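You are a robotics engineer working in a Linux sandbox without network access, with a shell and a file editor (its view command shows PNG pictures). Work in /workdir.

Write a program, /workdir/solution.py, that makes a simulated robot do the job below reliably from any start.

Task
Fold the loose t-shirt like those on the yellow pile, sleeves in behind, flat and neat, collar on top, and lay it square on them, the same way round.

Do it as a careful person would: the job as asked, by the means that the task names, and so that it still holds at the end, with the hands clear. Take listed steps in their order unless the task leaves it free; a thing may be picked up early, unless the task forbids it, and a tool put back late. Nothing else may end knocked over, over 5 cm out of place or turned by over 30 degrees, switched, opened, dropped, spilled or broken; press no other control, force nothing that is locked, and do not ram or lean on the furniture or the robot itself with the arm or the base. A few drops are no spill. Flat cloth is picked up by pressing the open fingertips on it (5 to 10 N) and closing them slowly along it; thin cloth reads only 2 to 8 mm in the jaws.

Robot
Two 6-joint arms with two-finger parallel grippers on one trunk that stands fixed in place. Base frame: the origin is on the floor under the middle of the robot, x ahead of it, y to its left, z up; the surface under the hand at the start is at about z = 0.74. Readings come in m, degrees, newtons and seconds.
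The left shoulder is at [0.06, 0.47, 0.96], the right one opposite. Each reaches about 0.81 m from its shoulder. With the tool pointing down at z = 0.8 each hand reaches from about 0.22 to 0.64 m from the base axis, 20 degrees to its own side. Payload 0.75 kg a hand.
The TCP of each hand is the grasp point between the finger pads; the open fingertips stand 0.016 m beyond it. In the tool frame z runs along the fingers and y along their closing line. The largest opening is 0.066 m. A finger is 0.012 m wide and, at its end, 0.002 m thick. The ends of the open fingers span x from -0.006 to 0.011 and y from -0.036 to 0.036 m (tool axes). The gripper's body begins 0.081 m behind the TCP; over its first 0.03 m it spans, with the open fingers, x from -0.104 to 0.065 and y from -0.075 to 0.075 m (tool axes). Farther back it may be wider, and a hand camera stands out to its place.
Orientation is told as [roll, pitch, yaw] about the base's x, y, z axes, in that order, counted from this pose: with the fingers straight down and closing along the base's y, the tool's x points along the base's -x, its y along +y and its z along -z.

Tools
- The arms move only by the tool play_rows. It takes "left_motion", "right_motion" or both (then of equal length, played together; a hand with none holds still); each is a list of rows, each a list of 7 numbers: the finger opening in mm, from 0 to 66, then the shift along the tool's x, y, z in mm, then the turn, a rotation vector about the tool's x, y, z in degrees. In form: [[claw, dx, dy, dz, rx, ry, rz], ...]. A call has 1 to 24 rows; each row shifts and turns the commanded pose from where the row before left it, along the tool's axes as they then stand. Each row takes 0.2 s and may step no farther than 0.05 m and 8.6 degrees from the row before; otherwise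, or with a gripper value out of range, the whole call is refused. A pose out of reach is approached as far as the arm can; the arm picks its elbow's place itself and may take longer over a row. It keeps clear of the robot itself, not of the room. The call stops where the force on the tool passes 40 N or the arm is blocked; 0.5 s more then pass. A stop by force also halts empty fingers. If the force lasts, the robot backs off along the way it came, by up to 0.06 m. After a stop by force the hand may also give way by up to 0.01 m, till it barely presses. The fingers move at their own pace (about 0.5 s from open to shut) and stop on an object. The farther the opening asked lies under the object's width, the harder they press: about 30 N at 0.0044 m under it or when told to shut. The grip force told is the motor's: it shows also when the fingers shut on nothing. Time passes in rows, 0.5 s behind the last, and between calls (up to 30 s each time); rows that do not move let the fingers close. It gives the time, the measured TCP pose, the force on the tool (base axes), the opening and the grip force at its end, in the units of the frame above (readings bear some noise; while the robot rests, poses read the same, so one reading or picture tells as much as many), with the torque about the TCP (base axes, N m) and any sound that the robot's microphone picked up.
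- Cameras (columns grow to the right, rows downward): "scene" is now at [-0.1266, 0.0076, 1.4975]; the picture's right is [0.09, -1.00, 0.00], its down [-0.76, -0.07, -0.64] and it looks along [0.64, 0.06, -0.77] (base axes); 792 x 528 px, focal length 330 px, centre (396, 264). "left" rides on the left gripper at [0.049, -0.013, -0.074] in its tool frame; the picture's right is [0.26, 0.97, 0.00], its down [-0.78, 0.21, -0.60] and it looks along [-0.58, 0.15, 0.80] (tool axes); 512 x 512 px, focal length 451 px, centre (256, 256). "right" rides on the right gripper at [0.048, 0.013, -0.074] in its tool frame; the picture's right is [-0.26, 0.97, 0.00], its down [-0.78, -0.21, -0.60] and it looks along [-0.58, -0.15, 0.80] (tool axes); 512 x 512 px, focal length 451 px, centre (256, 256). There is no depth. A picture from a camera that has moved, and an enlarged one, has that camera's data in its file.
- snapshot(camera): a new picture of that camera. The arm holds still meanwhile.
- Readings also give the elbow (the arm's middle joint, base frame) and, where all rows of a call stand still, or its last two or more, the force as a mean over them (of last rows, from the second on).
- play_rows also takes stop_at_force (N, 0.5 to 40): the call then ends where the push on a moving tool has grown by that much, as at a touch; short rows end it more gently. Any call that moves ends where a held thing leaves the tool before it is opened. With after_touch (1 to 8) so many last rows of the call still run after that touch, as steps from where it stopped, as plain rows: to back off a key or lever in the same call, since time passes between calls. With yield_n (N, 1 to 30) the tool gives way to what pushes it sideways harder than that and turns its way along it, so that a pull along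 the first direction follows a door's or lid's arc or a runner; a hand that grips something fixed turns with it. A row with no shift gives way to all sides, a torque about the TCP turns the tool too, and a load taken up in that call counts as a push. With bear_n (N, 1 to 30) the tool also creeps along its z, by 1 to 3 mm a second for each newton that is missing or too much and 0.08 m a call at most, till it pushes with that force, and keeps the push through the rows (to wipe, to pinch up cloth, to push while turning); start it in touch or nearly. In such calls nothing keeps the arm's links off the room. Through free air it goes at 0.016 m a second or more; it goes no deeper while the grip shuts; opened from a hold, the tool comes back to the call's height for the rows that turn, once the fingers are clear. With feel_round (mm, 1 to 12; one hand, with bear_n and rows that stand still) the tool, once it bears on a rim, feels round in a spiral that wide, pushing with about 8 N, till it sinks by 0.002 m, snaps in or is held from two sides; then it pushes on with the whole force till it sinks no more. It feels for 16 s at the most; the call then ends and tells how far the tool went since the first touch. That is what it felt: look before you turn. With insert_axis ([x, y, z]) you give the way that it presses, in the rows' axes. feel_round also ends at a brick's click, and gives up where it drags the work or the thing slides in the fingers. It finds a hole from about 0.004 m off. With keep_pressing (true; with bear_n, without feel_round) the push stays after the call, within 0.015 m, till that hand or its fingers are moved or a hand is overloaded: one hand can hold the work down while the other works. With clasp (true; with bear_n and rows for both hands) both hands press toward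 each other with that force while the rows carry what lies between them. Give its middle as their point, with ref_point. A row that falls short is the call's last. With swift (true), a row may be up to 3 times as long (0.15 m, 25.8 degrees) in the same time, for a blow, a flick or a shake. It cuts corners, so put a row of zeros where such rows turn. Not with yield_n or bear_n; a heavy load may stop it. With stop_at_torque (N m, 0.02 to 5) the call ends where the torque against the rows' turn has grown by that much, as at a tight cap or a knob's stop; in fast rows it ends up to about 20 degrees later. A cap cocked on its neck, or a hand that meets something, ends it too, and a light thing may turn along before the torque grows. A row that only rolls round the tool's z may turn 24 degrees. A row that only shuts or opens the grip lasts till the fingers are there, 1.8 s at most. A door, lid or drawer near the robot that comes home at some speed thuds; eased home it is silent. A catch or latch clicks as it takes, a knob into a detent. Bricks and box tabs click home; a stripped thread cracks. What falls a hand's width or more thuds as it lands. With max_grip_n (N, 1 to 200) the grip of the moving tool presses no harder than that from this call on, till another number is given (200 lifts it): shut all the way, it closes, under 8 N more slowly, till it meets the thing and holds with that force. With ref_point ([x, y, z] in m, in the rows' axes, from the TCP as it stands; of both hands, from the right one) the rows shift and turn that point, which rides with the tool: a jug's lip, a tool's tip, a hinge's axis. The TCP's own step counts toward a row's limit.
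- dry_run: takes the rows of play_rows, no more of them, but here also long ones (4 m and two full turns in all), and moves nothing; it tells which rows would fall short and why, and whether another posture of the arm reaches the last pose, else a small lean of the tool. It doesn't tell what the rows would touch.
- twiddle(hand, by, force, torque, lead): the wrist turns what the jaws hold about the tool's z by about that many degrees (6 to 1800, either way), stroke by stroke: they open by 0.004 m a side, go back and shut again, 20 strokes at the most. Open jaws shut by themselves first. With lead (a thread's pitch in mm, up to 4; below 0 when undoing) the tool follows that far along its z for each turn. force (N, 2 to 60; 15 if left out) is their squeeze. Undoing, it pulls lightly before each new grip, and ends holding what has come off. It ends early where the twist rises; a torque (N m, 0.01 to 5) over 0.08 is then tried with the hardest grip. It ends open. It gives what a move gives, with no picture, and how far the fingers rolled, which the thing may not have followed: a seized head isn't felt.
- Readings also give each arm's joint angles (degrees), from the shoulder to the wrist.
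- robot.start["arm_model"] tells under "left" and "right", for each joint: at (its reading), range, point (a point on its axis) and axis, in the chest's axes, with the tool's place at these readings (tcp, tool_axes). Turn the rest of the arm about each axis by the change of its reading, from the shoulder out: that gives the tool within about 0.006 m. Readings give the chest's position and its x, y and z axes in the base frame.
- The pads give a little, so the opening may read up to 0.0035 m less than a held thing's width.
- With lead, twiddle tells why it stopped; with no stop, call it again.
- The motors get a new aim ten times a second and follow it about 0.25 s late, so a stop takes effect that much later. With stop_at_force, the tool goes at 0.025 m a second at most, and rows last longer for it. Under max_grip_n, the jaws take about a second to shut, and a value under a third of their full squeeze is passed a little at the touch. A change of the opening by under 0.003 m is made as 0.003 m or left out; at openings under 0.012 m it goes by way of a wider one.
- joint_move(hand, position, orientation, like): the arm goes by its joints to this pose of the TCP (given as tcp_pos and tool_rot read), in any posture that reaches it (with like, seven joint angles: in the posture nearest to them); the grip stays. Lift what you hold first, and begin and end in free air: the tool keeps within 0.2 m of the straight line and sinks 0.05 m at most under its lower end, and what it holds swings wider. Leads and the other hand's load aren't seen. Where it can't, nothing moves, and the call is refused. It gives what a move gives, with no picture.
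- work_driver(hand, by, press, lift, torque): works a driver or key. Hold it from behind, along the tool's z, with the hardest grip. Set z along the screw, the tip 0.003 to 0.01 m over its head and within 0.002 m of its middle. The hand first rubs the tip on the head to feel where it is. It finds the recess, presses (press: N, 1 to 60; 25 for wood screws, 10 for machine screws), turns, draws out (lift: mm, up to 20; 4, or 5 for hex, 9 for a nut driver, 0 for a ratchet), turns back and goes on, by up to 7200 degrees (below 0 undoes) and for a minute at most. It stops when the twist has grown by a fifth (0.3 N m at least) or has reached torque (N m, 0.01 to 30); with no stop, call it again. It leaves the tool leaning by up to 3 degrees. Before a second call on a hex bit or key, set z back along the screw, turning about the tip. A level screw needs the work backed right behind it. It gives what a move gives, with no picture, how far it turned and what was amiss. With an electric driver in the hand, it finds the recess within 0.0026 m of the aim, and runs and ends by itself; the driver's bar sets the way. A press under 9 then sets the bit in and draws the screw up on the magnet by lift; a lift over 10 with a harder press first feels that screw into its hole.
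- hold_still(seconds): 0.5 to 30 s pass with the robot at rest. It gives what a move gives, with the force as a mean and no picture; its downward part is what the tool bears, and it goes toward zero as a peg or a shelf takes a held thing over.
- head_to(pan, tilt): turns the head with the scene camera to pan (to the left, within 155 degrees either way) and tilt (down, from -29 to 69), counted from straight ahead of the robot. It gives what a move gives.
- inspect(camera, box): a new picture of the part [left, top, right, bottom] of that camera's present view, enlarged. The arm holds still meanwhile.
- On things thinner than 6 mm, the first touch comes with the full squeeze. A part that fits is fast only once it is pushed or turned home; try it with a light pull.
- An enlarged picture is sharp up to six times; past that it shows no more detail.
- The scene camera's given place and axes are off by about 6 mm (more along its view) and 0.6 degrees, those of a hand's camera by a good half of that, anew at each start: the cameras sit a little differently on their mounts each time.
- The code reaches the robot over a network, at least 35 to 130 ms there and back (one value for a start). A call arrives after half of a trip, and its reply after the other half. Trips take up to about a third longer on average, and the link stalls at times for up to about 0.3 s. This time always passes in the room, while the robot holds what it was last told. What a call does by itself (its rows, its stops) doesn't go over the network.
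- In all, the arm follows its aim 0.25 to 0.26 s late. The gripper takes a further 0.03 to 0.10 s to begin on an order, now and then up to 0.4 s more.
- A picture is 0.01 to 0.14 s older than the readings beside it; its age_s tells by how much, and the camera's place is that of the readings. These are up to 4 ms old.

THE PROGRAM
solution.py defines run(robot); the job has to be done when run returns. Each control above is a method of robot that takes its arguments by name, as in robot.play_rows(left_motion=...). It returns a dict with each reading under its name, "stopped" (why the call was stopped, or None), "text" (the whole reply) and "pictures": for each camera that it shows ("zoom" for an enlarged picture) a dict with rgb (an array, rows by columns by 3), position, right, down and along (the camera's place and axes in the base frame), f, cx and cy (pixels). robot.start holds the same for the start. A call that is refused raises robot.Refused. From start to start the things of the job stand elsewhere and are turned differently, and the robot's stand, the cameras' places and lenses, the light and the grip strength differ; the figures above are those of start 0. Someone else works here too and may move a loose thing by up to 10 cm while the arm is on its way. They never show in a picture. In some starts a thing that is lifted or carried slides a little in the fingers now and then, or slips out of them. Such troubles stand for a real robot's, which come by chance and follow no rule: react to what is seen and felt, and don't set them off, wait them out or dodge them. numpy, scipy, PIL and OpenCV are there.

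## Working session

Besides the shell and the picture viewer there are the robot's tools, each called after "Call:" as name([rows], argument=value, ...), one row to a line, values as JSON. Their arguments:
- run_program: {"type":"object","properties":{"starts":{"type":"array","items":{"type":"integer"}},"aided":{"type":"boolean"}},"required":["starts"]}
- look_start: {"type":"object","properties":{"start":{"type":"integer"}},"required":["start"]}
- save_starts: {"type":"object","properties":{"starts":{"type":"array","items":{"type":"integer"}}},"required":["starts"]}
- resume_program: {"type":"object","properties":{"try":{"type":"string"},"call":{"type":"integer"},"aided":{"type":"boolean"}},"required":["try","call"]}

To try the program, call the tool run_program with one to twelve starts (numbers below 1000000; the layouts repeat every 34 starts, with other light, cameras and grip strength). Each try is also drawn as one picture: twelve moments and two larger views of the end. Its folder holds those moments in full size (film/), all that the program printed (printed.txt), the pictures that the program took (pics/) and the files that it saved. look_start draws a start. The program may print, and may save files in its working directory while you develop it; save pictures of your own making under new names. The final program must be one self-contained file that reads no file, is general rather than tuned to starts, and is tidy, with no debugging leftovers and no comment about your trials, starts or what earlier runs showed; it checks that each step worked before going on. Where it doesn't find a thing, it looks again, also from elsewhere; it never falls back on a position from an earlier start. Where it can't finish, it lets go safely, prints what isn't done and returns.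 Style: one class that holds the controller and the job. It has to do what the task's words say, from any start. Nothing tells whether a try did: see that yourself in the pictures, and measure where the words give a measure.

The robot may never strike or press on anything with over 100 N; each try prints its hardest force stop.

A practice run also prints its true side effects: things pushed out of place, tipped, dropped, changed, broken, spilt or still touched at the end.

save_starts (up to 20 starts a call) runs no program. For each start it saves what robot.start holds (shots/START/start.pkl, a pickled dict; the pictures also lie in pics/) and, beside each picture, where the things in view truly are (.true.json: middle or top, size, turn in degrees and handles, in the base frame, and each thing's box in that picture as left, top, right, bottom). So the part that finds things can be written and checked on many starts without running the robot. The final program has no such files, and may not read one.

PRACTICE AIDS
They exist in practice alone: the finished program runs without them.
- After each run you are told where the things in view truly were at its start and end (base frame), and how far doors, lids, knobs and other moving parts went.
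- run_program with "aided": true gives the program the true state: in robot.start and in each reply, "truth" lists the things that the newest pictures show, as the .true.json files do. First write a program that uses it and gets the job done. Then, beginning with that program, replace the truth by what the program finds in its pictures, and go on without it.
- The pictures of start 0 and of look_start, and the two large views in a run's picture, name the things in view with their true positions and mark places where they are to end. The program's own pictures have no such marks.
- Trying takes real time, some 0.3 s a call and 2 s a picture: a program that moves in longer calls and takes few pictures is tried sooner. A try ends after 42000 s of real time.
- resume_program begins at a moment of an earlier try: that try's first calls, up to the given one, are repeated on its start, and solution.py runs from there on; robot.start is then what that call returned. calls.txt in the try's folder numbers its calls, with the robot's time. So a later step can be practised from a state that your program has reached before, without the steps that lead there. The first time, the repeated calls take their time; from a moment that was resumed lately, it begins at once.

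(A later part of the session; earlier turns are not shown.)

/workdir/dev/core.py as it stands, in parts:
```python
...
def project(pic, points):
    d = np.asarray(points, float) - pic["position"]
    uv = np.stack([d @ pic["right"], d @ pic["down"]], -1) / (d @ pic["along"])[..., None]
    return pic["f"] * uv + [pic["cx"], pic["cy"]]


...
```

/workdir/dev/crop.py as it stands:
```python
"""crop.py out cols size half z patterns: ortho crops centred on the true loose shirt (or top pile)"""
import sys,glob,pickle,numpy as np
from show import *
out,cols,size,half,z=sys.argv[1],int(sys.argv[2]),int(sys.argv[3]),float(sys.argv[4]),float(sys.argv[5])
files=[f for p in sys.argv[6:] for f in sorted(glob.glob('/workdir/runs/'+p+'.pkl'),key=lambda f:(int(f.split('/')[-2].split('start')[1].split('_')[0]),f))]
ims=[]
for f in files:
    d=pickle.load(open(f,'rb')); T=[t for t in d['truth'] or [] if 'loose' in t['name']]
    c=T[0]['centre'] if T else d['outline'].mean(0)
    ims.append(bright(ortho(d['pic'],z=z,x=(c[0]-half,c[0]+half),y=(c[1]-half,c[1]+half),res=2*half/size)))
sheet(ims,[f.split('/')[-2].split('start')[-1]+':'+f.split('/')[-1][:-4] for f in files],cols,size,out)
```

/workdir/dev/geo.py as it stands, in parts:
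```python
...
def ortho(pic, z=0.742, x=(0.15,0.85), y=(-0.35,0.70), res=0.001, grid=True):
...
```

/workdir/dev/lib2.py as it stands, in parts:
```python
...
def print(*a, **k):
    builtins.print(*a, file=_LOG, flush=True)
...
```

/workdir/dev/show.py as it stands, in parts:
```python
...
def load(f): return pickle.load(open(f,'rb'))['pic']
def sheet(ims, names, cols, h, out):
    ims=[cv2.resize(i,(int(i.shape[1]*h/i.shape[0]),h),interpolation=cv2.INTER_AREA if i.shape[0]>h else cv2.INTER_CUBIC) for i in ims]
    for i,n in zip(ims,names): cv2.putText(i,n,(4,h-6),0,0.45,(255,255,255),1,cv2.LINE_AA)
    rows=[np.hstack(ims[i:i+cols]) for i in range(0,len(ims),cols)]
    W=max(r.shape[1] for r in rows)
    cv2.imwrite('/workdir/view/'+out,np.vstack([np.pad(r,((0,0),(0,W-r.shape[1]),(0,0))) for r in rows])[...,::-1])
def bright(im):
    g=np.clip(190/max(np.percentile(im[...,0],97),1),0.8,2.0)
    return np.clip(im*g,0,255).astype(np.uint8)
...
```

```bash
cd /workdir/runs; for s in 8 4 6; do echo "--- $s"; awk '/== v.. round/{f=1} f' 008_start$s/log.txt | grep -vE 'truth|piles' | head -16 | cut -c1-330; done; echo; awk '/== v.. fetched/{f=1} f' 008_start0/log.txt | grep -vE 'truth|piles' | head -18 | cut -c1-250
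```

```text
--- 8
== v26 round call=55 t=90 real=1609
strip [0.234 0.    2.181] [ -5.2  79.4   5.2 -79.4 418.4 -92.2 415.1  92.4]
  #56 n=13 l:[0.261 0.047 0.773] e=[2 2 4] F=[-3  4  2] g=44.8 r:[ 0.269 -0.079  0.772] e=[-1 -2  3] F=[-2 -3  3] g=44.3  
aim left 46 [-10.    2.9] [ 7.5 -7.2] 2.2199999999999998 1.0
aim right 87 [-8.3  8.3] [ 10.2 -14.6] -1.5 1.0
  #59 n=5 l:[0.259 0.042 0.774] e=[11 -9 41] F=[0 0 1] g=44.8 r:[ 0.263 -0.073  0.772] e=[ 3  5 39] F=[-1 -2  2] g=44.3  ["left hand out of reach, approached as far as the arm can: row 1 (row 1: the arm would meet the robot's body; short by 0.005 m and 0.0 degrees)"]
pressed left [-9.2  4.7]
pressed right [-0.916 -0.347]
  #62 n=9 l:[0.257 0.043 0.772] e=[10 -8 40] F=[0 0 2] g=0.0 r:[ 0.263 -0.072  0.77 ] e=[ 3  6 38] F=[0 0 2] g=0.0  
  #65 n=3 l:[0.257 0.042 0.805] e=[ 7 -5 36] F=[0 2 2] g=44.1 r:[ 0.262 -0.071  0.807] e=[-1  2 38] F=[-1 -3  2] g=43.9  
no border left
aim right 31 [-4.  8.] [  6.4 -10.9] -1.1099999999999999 1.0
  #68 n=5 l:[0.259 0.043 0.779] e=[12 -8 50] F=[-1  0  2] g=44.1 r:[ 0.263 -0.068  0.769] e=[ 6  5 40] F=[1 1 1] g=43.9  ["left hand out of reach, approached as far as the arm can: row 4 (row 4: the arm would meet the robot's body; short by 0.006 m and 0.0 degrees)"]
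pressed left [-9.7  3.7]
pressed right [-4.1 -0.6]
  #71 n=9 l:[0.258 0.045 0.777] e=[10 -7 48] F=[0 1 2] g=0.0 r:[ 0.261 -0.068  0.768] e=[ 5  5 39] F=[-1  0  2] g=0.0  
--- 4
== v29 round call=60 t=95 real=1723
strip [0.242 0.021 2.679] [  4.   85.3  -4.  -85.3 425.8 -93.8 436.9  93.9]
  #61 n=13 l:[0.247 0.077 0.778] e=[3 4 9] F=[-1  7  9] g=44.2 r:[ 0.243 -0.045  0.782] e=[ 0  1 13] F=[ -4 -13  17] g=44.3  
aim left 43 [-0.75  0.  ] [-10.2  -3.3] 0.36 1.0
aim right 43 [19.4 -7.8] [  8.6 -20.5] -7.470000000000001 1.0
  #64 n=5 l:[0.247 0.076 0.778] e=[ 6 -1 45] F=[-3  6 10] g=44.2 r:[ 0.249 -0.038  0.781] e=[-11  16  48] F=[-17 -16  30] g=44.3  ["left hand out of reach, approached as far as the arm can: row 2 (row 2: the arm would meet the robot's body; short by 0.01 m and 0.0 degrees)"]
pressed left [-3.8 -2.9]
pressed right [ 12.6 -12. ]
  #67 n=9 l:[0.248 0.074 0.778] e=[ 6 -4 46] F=[0 6 7] g=0.0 r:[ 0.252 -0.037  0.779] e=[-8 17 47] F=[-14  -6  23] g=0.0  
  #70 n=3 l:[0.248 0.072 0.812] e=[ 5 -2 43] F=[-1  2  2] g=43.8 r:[ 0.261 -0.047  0.795] e=[-1  3 26] F=[-2 -4  1] g=44.5  
no border left
aim right 32 [-0.2 13.7] [ 8.2 -2.4] -7.11 1.0
  #73 n=5 l:[0.25  0.072 0.781] e=[ 8 -6 52] F=[-1  1  6] g=43.8 r:[ 0.266 -0.04   0.763] e=[ 6  8 34] F=[2 0 2] g=44.5  ["left hand out of reach, approached as far as the arm can: row 4 (row 4: the arm would meet the robot's body; short by 0.006 m and 0.0 degrees)"]
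pressed left [-6.   1.9]
pressed right [-3.6 -3.1]
  #76 n=9 l:[0.249 0.073 0.78 ] e=[ 7 -5 50] F=[0 0 6] g=0.0 r:[ 0.266 -0.04   0.76 ] e=[ 6  7 31] F=[ 1 -1  2] g=1.6  
--- 6
== v26 round call=56 t=96 real=1692
strip [0.256 0.002 1.196] [  4.8  83.   -4.8 -83.  421.2 -89.4 433.8  89.5]
  #57 n=13 l:[0.268 0.064 0.775] e=[0 1 6] F=[-2  3  2] g=44.2 r:[ 0.268 -0.06   0.772] e=[ 2 -3  3] F=[-2 -4  1] g=44.4  
aim left 41 [ 5.7 26.7] [ 3.9 32.7] -1.7999999999999998 1.0
aim right 75 [4.5 2. ] [ 5.2 -2.7] -3.36 1.0
  #60 n=5 l:[0.276 0.077 0.751] e=[ 4 -5 19] F=[-9 22 30] g=45.1 r:[ 0.275 -0.057  0.747] e=[ 6  4 15] F=[ -7 -20  26] g=45.1  
pressed left [-1.705  0.485]
pressed right [-3.5  0.7]
  #63 n=9 l:[0.274 0.076 0.751] e=[ 2 -5 18] F=[ 0 -1  2] g=42.9 r:[ 0.273 -0.056  0.747] e=[ 4  5 15] F=[ 0 -4  6] g=39.6 stopped in row 1 (left hand): the force on the tool passed its limit at 57 N (the readings are from after the stop); the commanded pose is now the measured one ['stopped in row 1 (left hand): the force on th
  #64 n=2 l:[0.274 0.076 0.751] e=[0 0 0] F=[ 1  0 -1] g=1.3 r:[ 0.274 -0.056  0.749] e=[1 0 2] F=[-2 -2  4] g=3.5  
  #67 n=9 l:[0.29  0.08  0.927] e=[ -4   3 -14] F=[ 0  0 -3] g=1.3 r:[ 0.289 -0.059  0.928] e=[ -2  -4 -13] F=[ 0  0 -4] g=3.5  
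== v33 top call=68 t=107 real=1871
far 44 0.34463427806544455 drag 0.05718692409637072 length 0.3901998356337802
  #69 n=16 l:[0.554 0.08  0.774] e=[-5 -3  1] F=[-7  4  2] g=1.3 r:[ 0.553 -0.051  0.773] e=[-3 -1  0] F=[-7 -4  2] g=3.5  
== v34 held call=70 t=111 real=1972
  #71 n=6 l:[0.56  0.082 0.825] e=[ -8  -1 -28] F=[ 0  0 -3] g=30.4 r:[ 0.558 -0.054  0.824] e=[ -6  -4 -29] F=[-1  0 -3] g=29.7  

== v39 fetched call=83 t=168 real=3236
pile [  0.381   0.207 -11.608] [0.179 0.166 0.065] 0.0030051847346402516
packet [ 0.393 -0.123 26.232] [ -99.5   94.7 -120.4  -94.7  102.1  -83.9  117.8   83.9]
  #84 n=16 l:[ 0.265 -0.1    0.787] e=[3 1 4] F=[0 2 2] g=54.9 r:[ 0.334 -0.222  0.79 ] e=[2 4 7] F=[1 0 3] g=54.6  
aim left 59 [2.2 6.2] [-6.8 16.9] 0.030000000000000027 1.0
aim right 48 [ 6.1 -5. ] [ 0.8 -8.9] 0.0 1.0
  #87 n=5 l:[ 0.268 -0.099  0.774] e=[ 4 -7 39] F=[ 0 -2  3] g=54.9 r:[ 0.334 -0.224  0.752] e=[ 1  6 18] F=[-1  0  7] g=54.6  ["left hand out of reach, approached as far as the arm can: row 3 (row 3: the arm would meet the robot's body; short by 0.0
pressed left [-1.2  3.3]
pressed right [ 0.9 -4. ]
  #90 n=11 l:[ 0.268 -0.097  0.77 ] e=[ 4 -5 36] F=[-1  3  1] g=0.0 r:[ 0.337 -0.224  0.752] e=[ 4  7 18] F=[ 2  0 10] g=7.3  
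  #93 n=3 l:[ 0.267 -0.096  0.806] e=[ 2  0 23] F=[0 2 0] g=54.9  
aim left 40 [-24.8  16.8] [-30.5  31.6] 6.0 1.0
  #95 n=5 l:[ 0.253 -0.094  0.795] e=[ 8 -7 64] F=[ 2 -2  1] g=54.9  ["left hand out of reach, approached as far as the arm can: row 3 (row 3: the arm would meet the robot's body; short by 0.016 m and 0.0 degrees)"]
pressed left [-5.2  4.9]
  #97 n=11 l:[ 0.252 -0.093  0.794] e=[ 7 -7 63] F=[0 2 1] g=0.0  
  #99 n=3 l:[ 0.25  -0.097  0.837] e=[ 4 -5 54] F=[ 1 -4 -1] g=54.9  
no border left
  #101 n=5 l:[ 0.25  -0.095  0.798] e=[ 5 -8 67] F=[ 0 -2  2] g=54.9  
```

```bash
cd /workdir/dev; python3 crop.py a.png 6 330 0.16 0.76 '008_start*/v*_half' '008_start*/v*_aside'
```

```text
(no output)
```

View /workdir/view/a.png

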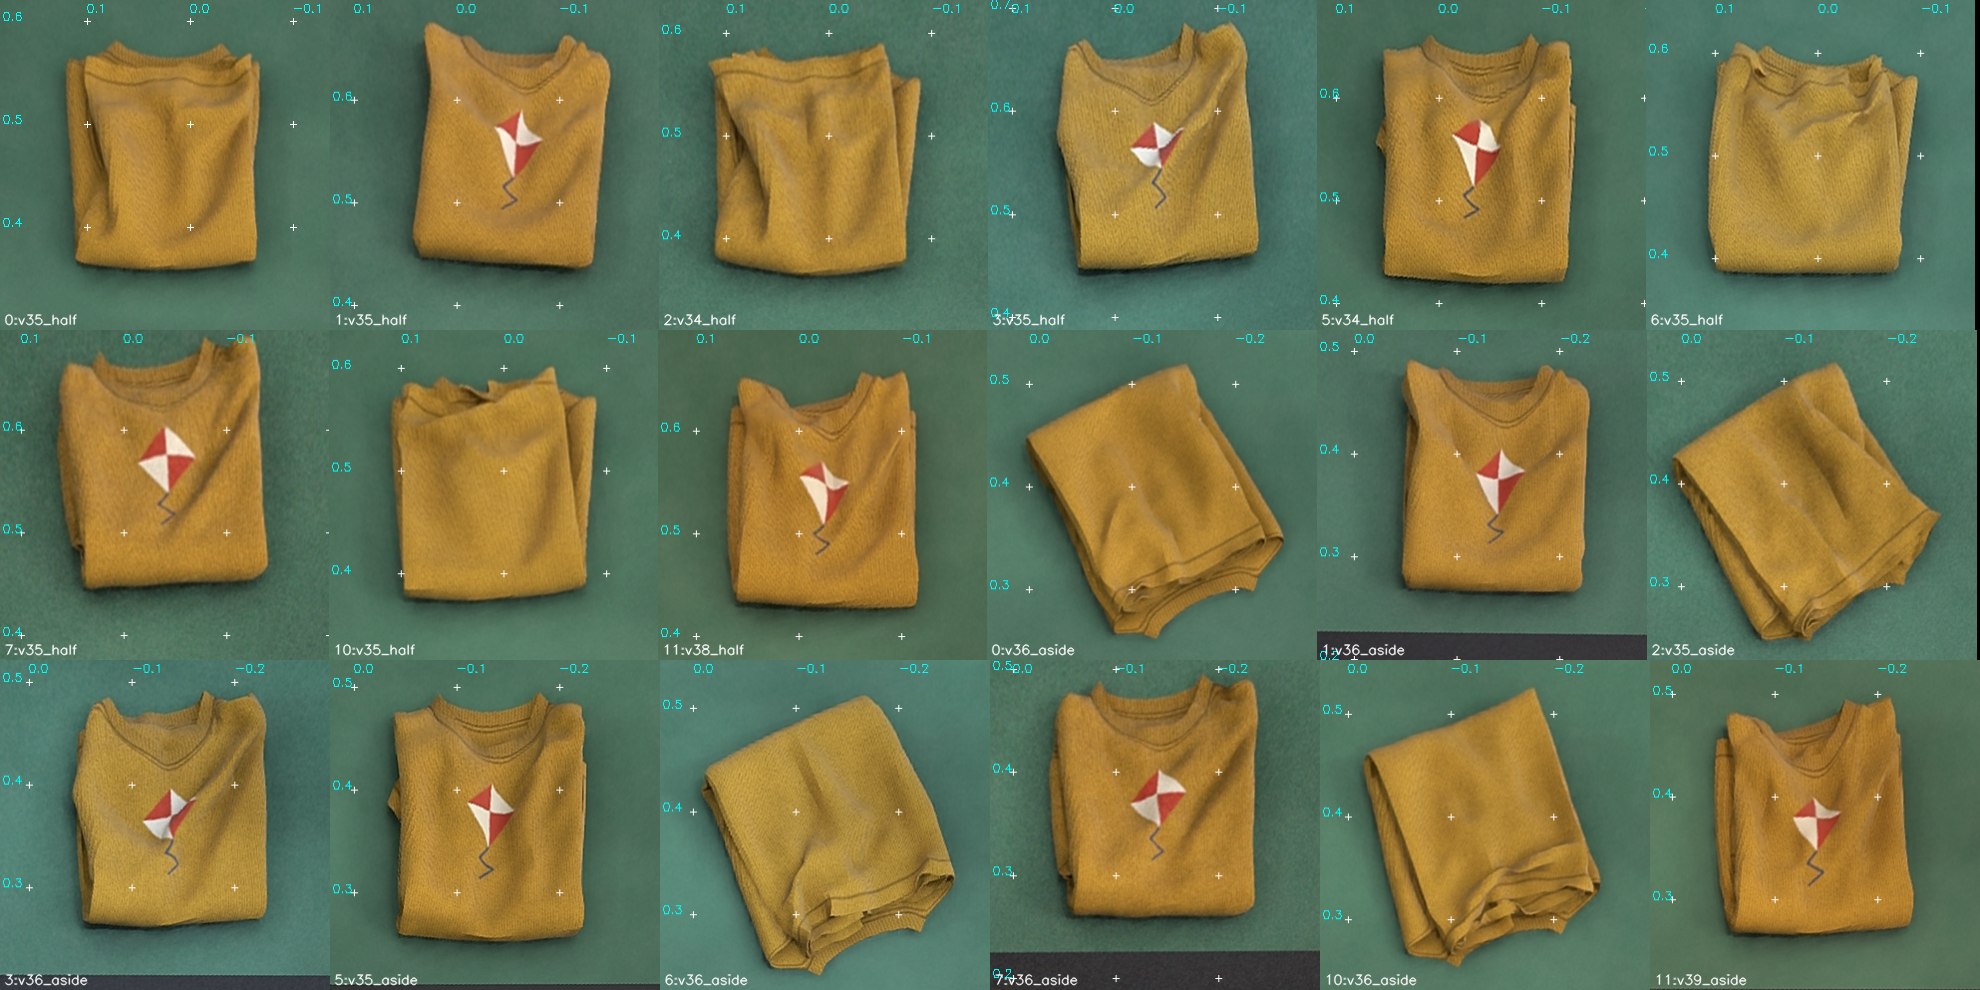

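```bash
cd /workdir/dev; python3 - <<'E'
import glob,pickle,numpy as np,cv2
from show import *
from core import project
ims=[];names=[]
for s in (1,3,5,7,11):
    fs=sorted(glob.glob(f'/workdir/runs/008_start{s}/v*.pkl'))
    for n,c,r in (('_top',[.4,-.02,.83],230),('_hang',[.38,-.14,.88],210),('_over',[.3,.22,.9],230),('_laid',[.37,.2,.82],170),('_stack',[.37,.2,.8],150)):
        f=[f for f in fs if f.endswith(n+'.pkl')][0]; p=load(f); k=p['f']/800
        u,v=project(p,c).astype(int); r=int(r*k); im=np.pad(p['rgb'],((r,r),(r,r),(0,0)))[v:v+2*r,u:u+2*r]
        ims.append(bright(im)); names.append(f'{s}{n}')
sheet(ims,names,5,380,'a.png')
E
```

```text
(no output)
```

View /workdir/view/a.png

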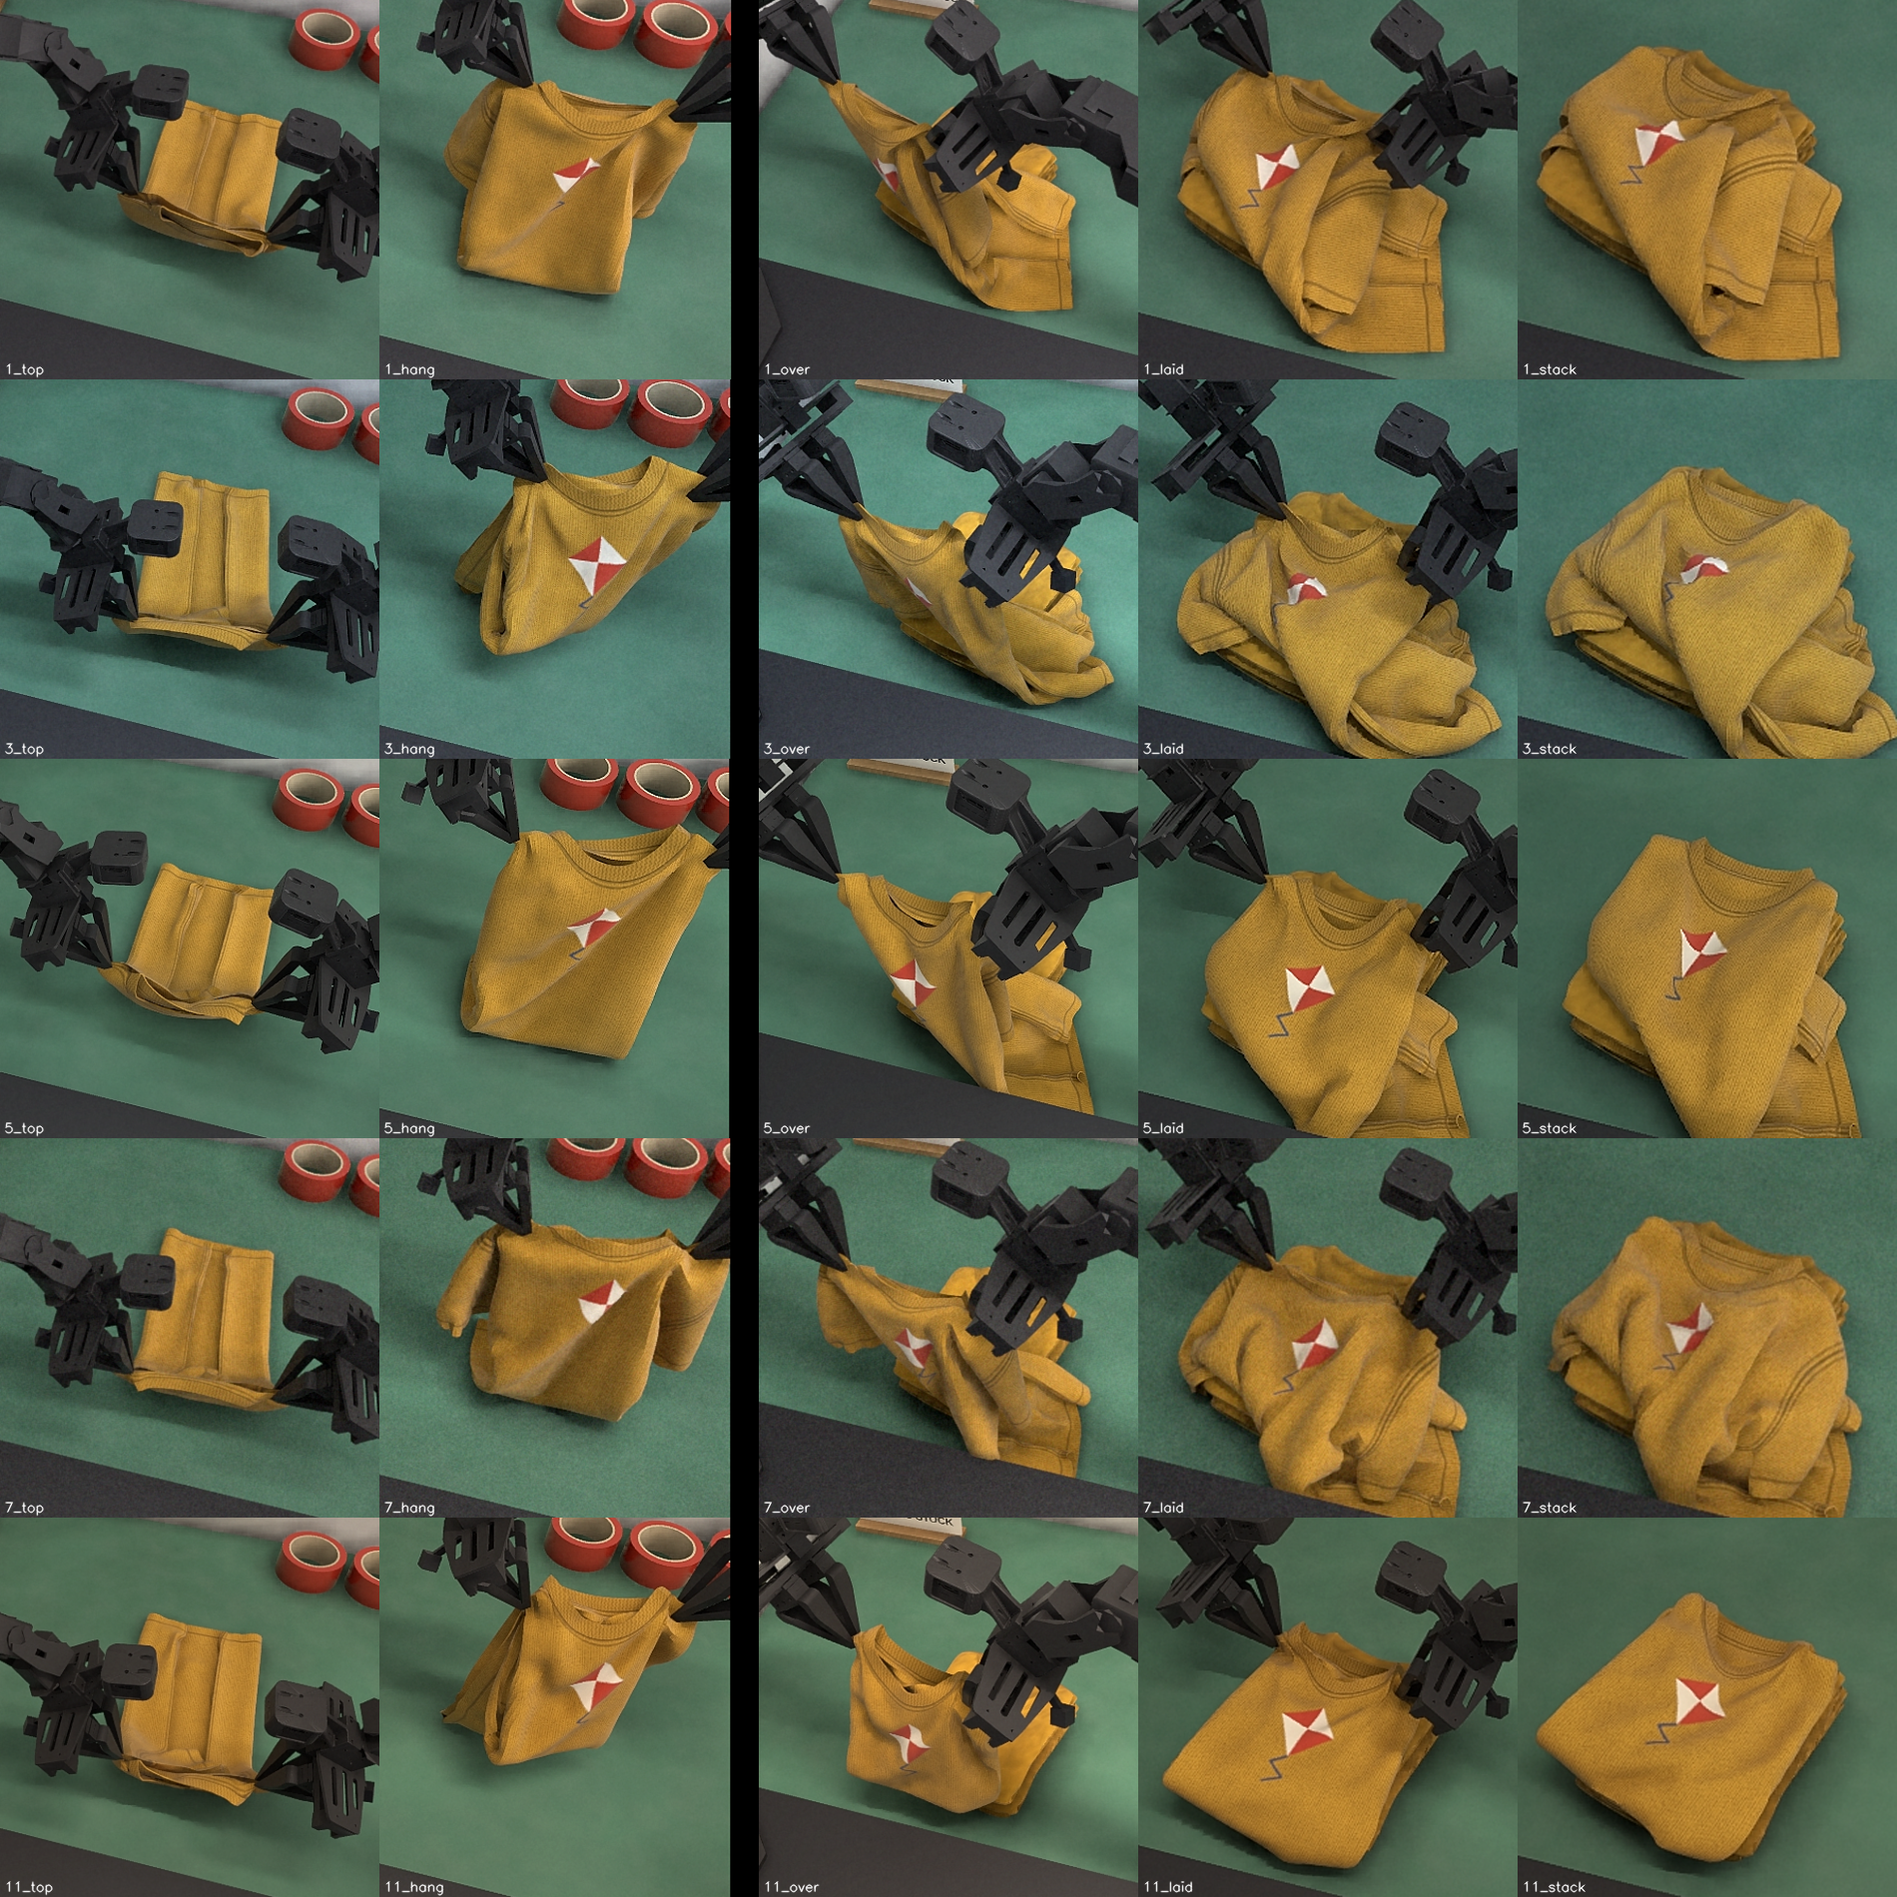

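```bash
cd /workdir/dev; cat > t9.py <<'E'
import glob,pickle,sys
from core import *
np.set_printoptions(precision=0,suppress=True,linewidth=220)
run=sys.argv[1]; names=sys.argv[2:]
for d in sorted(glob.glob(f'/workdir/runs/{run}_start*'),key=lambda d:int(d.split('start')[1])):
    for f in sorted(glob.glob(d+'/v*.pkl'),key=lambda f:int(f.split('/')[-1][1:].split('_')[0])):
        n=f.split('/')[-1][:-4].split('_')[1]
        if n not in names: continue
        T=pickle.load(open(f,'rb'))['truth']; L=[t for t in T if 'loose' in t['name']]
        if not L: continue
        t=L[0]; C=np.array(t['corners']); (c,(w,h),a)=cv2.minAreaRect((1000*C[:,:2]).astype(np.float32))
        print(d.split('start')[1],n,'top',round(1000*(t['top_z']-.741)),'mid',round(1000*(t['centre'][2]-.741)),'rect',round(max(w,h)),round(min(w,h)),'cz',1000*(C[:,2]-.741),'ownz',1000*(np.array(t['own_corners'])[:,2]-.741),'neck',round(1000*(t['neck'][2]-.741)),{k:v for k,v in t.items() if k not in('corners','own_corners','centre','neck','top_z','box','name')})
E
python3 t9.py 008 half aside; python3 t9.py 008 side | awk '{printf "%s:%s ",$1,$4}'; echo; python3 t9.py 007 half stack; python3 t9.py 008 stack | tail -2
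```

```text
0 half top 48 mid 11 rect 201 190 cz [14. 18.  4.  5.] ownz [ 4.  4.  5. 13.] neck 1 {'lies_open': 0.27}
0 aside top 45 mid 10 rect 202 192 cz [ 4.  3. 13. 18.] ownz [ 5.  3.  5. 14.] neck 1 {'lies_open': 0.28}
1 half top 46 mid 14 rect 208 174 cz [17.  7. 31. 14.] ownz [ 8. 12. 18.  9.] neck 1 {'lies_open': 0.27}
1 aside top 45 mid 13 rect 207 172 cz [15. 17.  5. 34.] ownz [ 7. 10. 16.  9.] neck 1 {'lies_open': 0.28}
2 half top 47 mid 11 rect 196 184 cz [22. 10.  2. 15.] ownz [ 4.  6.  4. 10.] neck 1 {'lies_open': 0.27}
2 aside top 46 mid 10 rect 200 184 cz [10. 27. 16. 23.] ownz [ 4.  4.  4. 15.] neck 1 {'lies_open': 0.28}
3 half top 44 mid 14 rect 211 171 cz [21. 10. 23. 18.] ownz [13. 10. 15.  4.] neck 1 {'lies_open': 0.26}
3 aside top 44 mid 13 rect 208 171 cz [23. 10. 21. 17.] ownz [13. 10. 15.  4.] neck 3 {'lies_open': 0.26}
5 half top 37 mid 12 rect 218 180 cz [23. 20. 10.  8.] ownz [12. 10. 18. 15.] neck 1 {'lies_open': 0.29}
5 aside top 36 mid 12 rect 216 182 cz [23. 17. 10.  8.] ownz [11. 10. 18. 15.] neck 1 {'lies_open': 0.29}
6 half top 40 mid 11 rect 199 196 cz [14. 10.  8.  4.] ownz [ 4.  5. 10. 11.] neck 1 {'lies_open': 0.28}
6 aside top 34 mid 10 rect 197 197 cz [ 9.  5.  4. 15.] ownz [ 3.  5. 10. 13.] neck 1 {'lies_open': 0.28}
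7 half top 40 mid 13 rect 212 177 cz [22. 19. 23. 17.] ownz [ 8. 10. 10.  5.] neck 1 {'lies_open': 0.29}
7 aside top 40 mid 12 rect 211 181 cz [24. 19. 20. 11.] ownz [ 8. 10. 11.  5.] neck 1 {'lies_open': 0.28}
10 half top 41 mid 11 rect 200 198 cz [25. 11.  8.  4.] ownz [ 3.  6. 10. 22.] neck 1 {'lies_open': 0.28}
10 aside top 38 mid 10 rect 200 194 cz [ 7.  3. 17. 12.] ownz [ 3.  5.  6. 16.] neck 1 {'lies_open': 0.28}
11 half top 44 mid 14 rect 211 176 cz [23.  5. 16. 26.] ownz [12. 14. 29. 16.] neck 1 {'lies_open': 0.27}
11 aside top 41 mid 13 rect 212 176 cz [23.  5. 16. 27.] ownz [11. 14. 27. 16.] neck 1 {'lies_open': 0.27}
0:18 0:25 1:23 1:22 2:21 2:26 3:20 3:35 4:21 4:28 5:17 5:31 6:17 6:36 7:26 7:30 8:19 8:28 9:20 9:29 10:23 10:37 11:17 11:30 
2 half top 44 mid 11 rect 207 189 cz [ 8.  8. 10. 15.] ownz [15.  8.  7. 16.] neck 1 {'lies_open': 0.28}
2 stack top 88 mid 66 rect 202 195 cz [51. 74. 50. 51.] ownz [15. 35. 75. 66.] neck 63 {'lies_open': 0.33}
2 stack top 87 mid 65 rect 203 195 cz [48. 48. 75. 50.] ownz [15. 38. 75. 66.] neck 63 {'lies_open': 0.32}
2 stack top 87 mid 65 rect 203 195 cz [48. 48. 75. 50.] ownz [15. 38. 75. 66.] neck 63 {'lies_open': 0.32}
5 half top 40 mid 12 rect 208 183 cz [20. 32. 15. 13.] ownz [10. 10. 11. 13.] neck 1 {'lies_open': 0.27}
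5 stack top 101 mid 66 rect 209 160 cz [32. 72. 72. 38.] ownz [71. 54. 83. 69.] neck 63 {'lies_open': 0.28}
5 stack top 101 mid 66 rect 209 159 cz [49. 31. 72. 72.] ownz [71. 47. 83. 70.] neck 63 {'lies_open': 0.28}
10 half top 34 mid 11 rect 217 194 cz [13.  5. 19.  9.] ownz [ 1.  3. 13. 17.] neck 1 {'lies_open': 0.3}
10 stack top 86 mid 59 rect 234 166 cz [20. 32.  7. 24.] ownz [ 7. 26. 70. 66.] neck 63 {'lies_open': 0.29}
10 stack top 86 mid 59 rect 226 166 cz [24. 20. 29.  6.] ownz [ 6. 20. 70. 66.] neck 63 {'lies_open': 0.28}
11 half top 35 mid 13 rect 217 209 cz [ 4.  4. 21. 21.] ownz [ 8.  2. 12. 21.] neck 1 {'lies_open': 0.28}
11 stack top 102 mid 75 rect 224 159 cz [70. 70. 69. 88.] ownz [74. 73. 72. 70.] neck 63 {'lies_open': 0.29}
11 stack top 102 mid 75 rect 225 159 cz [68. 70. 69. 86.] ownz [73. 72. 71. 70.] neck 63 {'lies_open': 0.29}
11 stack top 111 mid 78 rect 205 174 cz [51. 72. 82. 91.] ownz [63. 63. 91. 89.] neck 63 {'lies_open': 0.27}
11 stack top 110 mid 78 rect 206 174 cz [50. 72. 81. 90.] ownz [63. 63. 91. 90.] neck 63 {'lies_open': 0.27}
```

```bash
cd /workdir/dev; python3 - <<'E'
import glob,pickle,numpy as np,cv2
from show import *
ims=[];names=[]
for s in range(12):
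    f=sorted(glob.glob(f'/workdir/runs/008_start{s}/v*_round.pkl'))[0]
    ims.append(bright(ortho(load(f),z=0.75,x=(0.21,0.73),y=(-0.15,0.13),grid=False))); names.append(str(s))
sheet(ims,names,6,600,'a.png')
E
```

```text
(no output)
```

View /workdir/view/a.png

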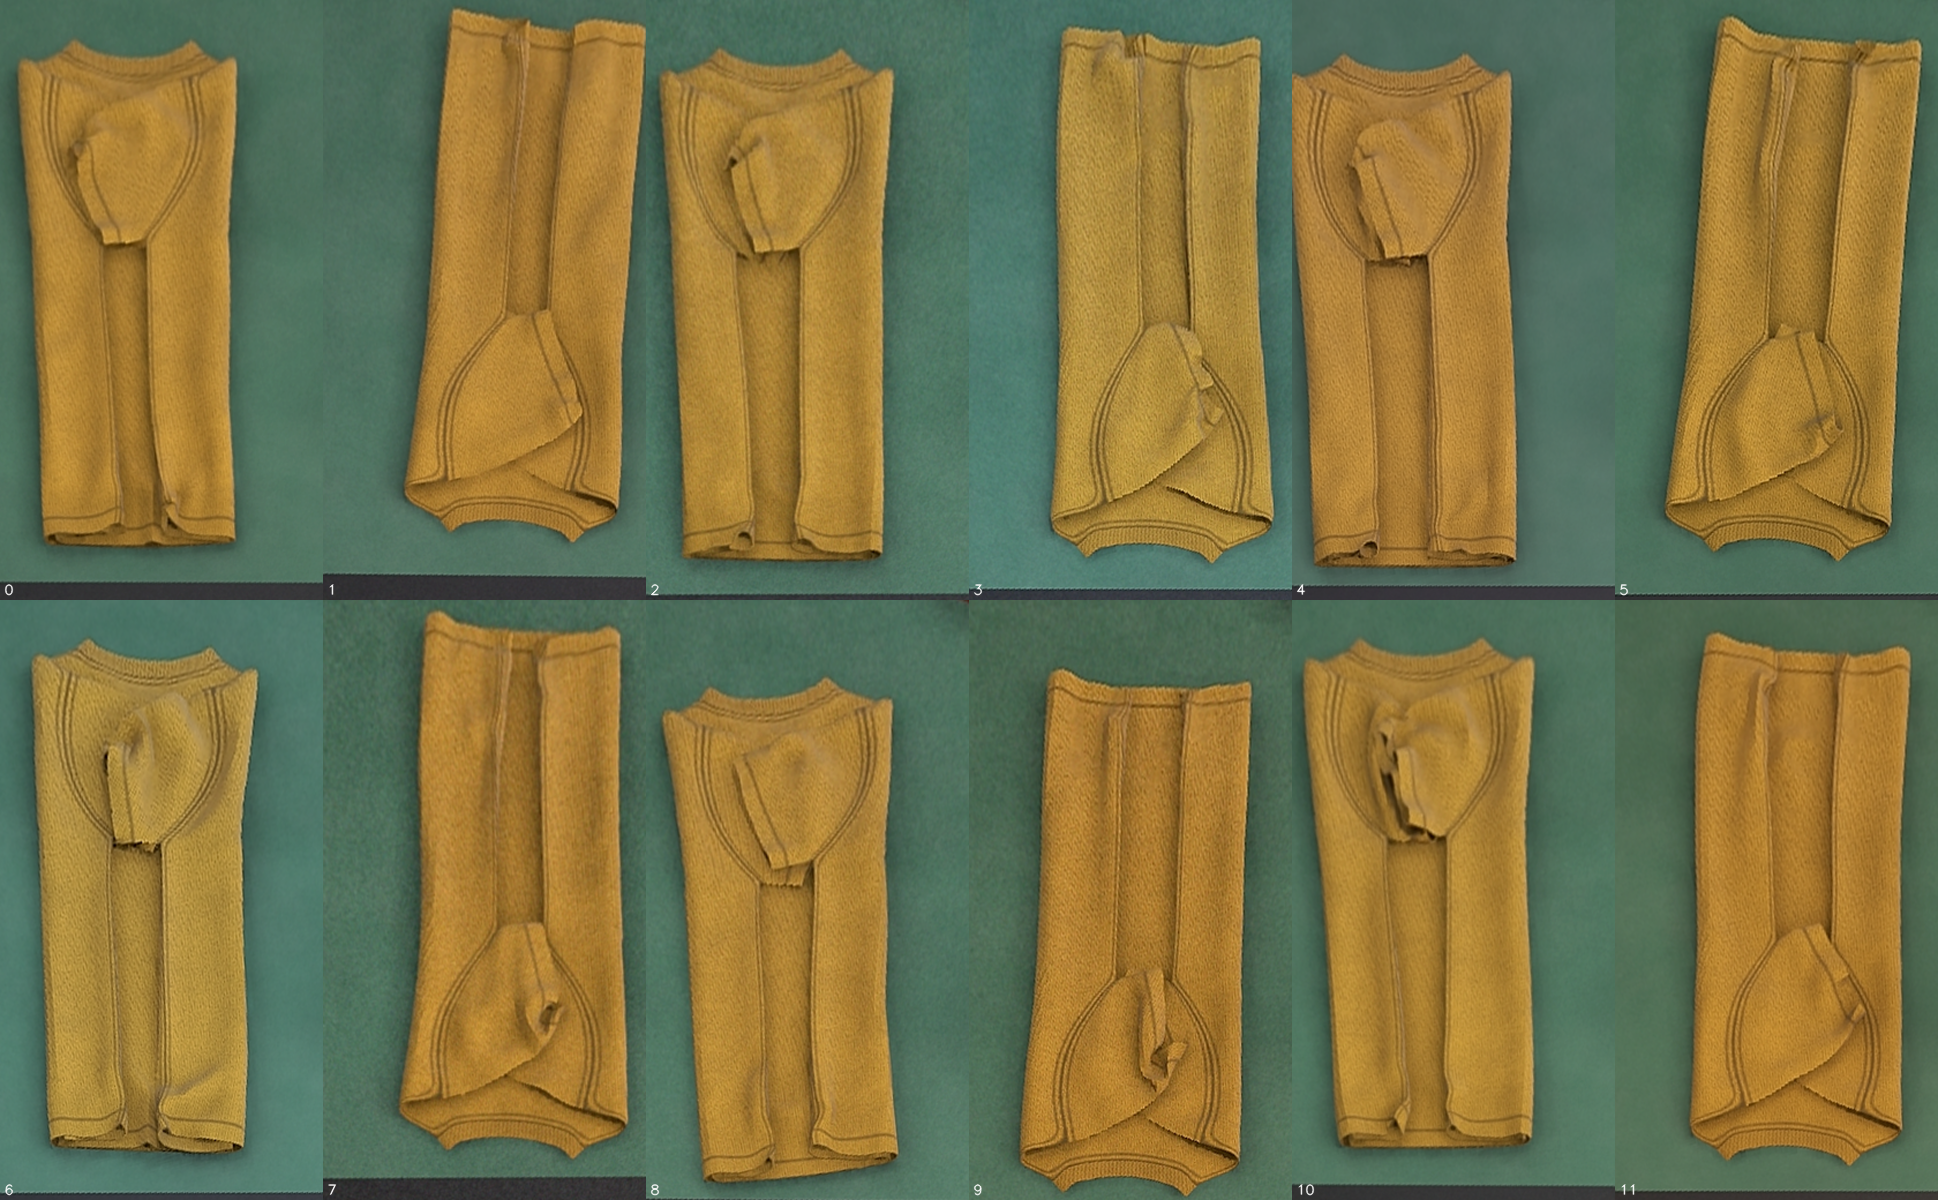

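```bash
cd /workdir/dev; python3 - <<'E'
import glob,pickle,numpy as np,cv2
from show import *
from core import project
ims=[];names=[]
for s in (1,5,7,11):
    fs=sorted(glob.glob(f'/workdir/runs/008_start{s}/v*.pkl'))
    for n,i,c,r in (('_held',-1,[.57,-.03,.78],150),('_half',0,[.55,-.04,.76],110),('_aside',0,[.375,-.14,.76],130)):
        f=[f for f in fs if f.endswith(n+'.pkl')][i]; p=load(f); k=p['f']/800
        u,v=project(p,c).astype(int); r=int(r*k); im=np.pad(p['rgb'],((r,r),(r,r),(0,0)))[v:v+2*r,u:u+2*r]
        ims.append(bright(im)); names.append(f'{s}{n}')
    for n in ('above_left','above_right'):
        f=[f for f in fs if f.endswith(n+'.pkl')][-1]; ims.append(bright(load(f)['rgb'])); names.append(f'{s}{n}')
sheet(ims,names,5,380,'a.png')
E
cd ../runs; for s in 1 3 5 7 11; do grep -A2 -E '== v.. (fetched|stack)' 008_start$s/log.txt | grep piles | cut -c1-60 | head -2 | tr '\n' ' '; echo; done
```

```text
   piles [([0.403, 0.259, 0.792], -17), ([0.405, 0.25, 0.771    piles [([0.403, 0.259, 0.792], -17), ([0.405, 0.25, 0.771 
   piles [([0.37, 0.199, 0.792], -13), ([0.371, 0.186, 0.771    piles [([0.37, 0.199, 0.792], -13), ([0.371, 0.186, 0.771 
   piles [([0.375, 0.195, 0.792], -12), ([0.376, 0.181, 0.77    piles [([0.375, 0.195, 0.792], -12), ([0.376, 0.181, 0.77 
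   piles [([0.367, 0.2, 0.792], -11), ([0.369, 0.185, 0.771]    piles [([0.367, 0.2, 0.792], -11), ([0.369, 0.185, 0.771] 
   piles [([0.374, 0.202, 0.792], -11), ([0.376, 0.187, 0.77    piles [([0.374, 0.202, 0.792], -12), ([0.376, 0.187, 0.77 
```

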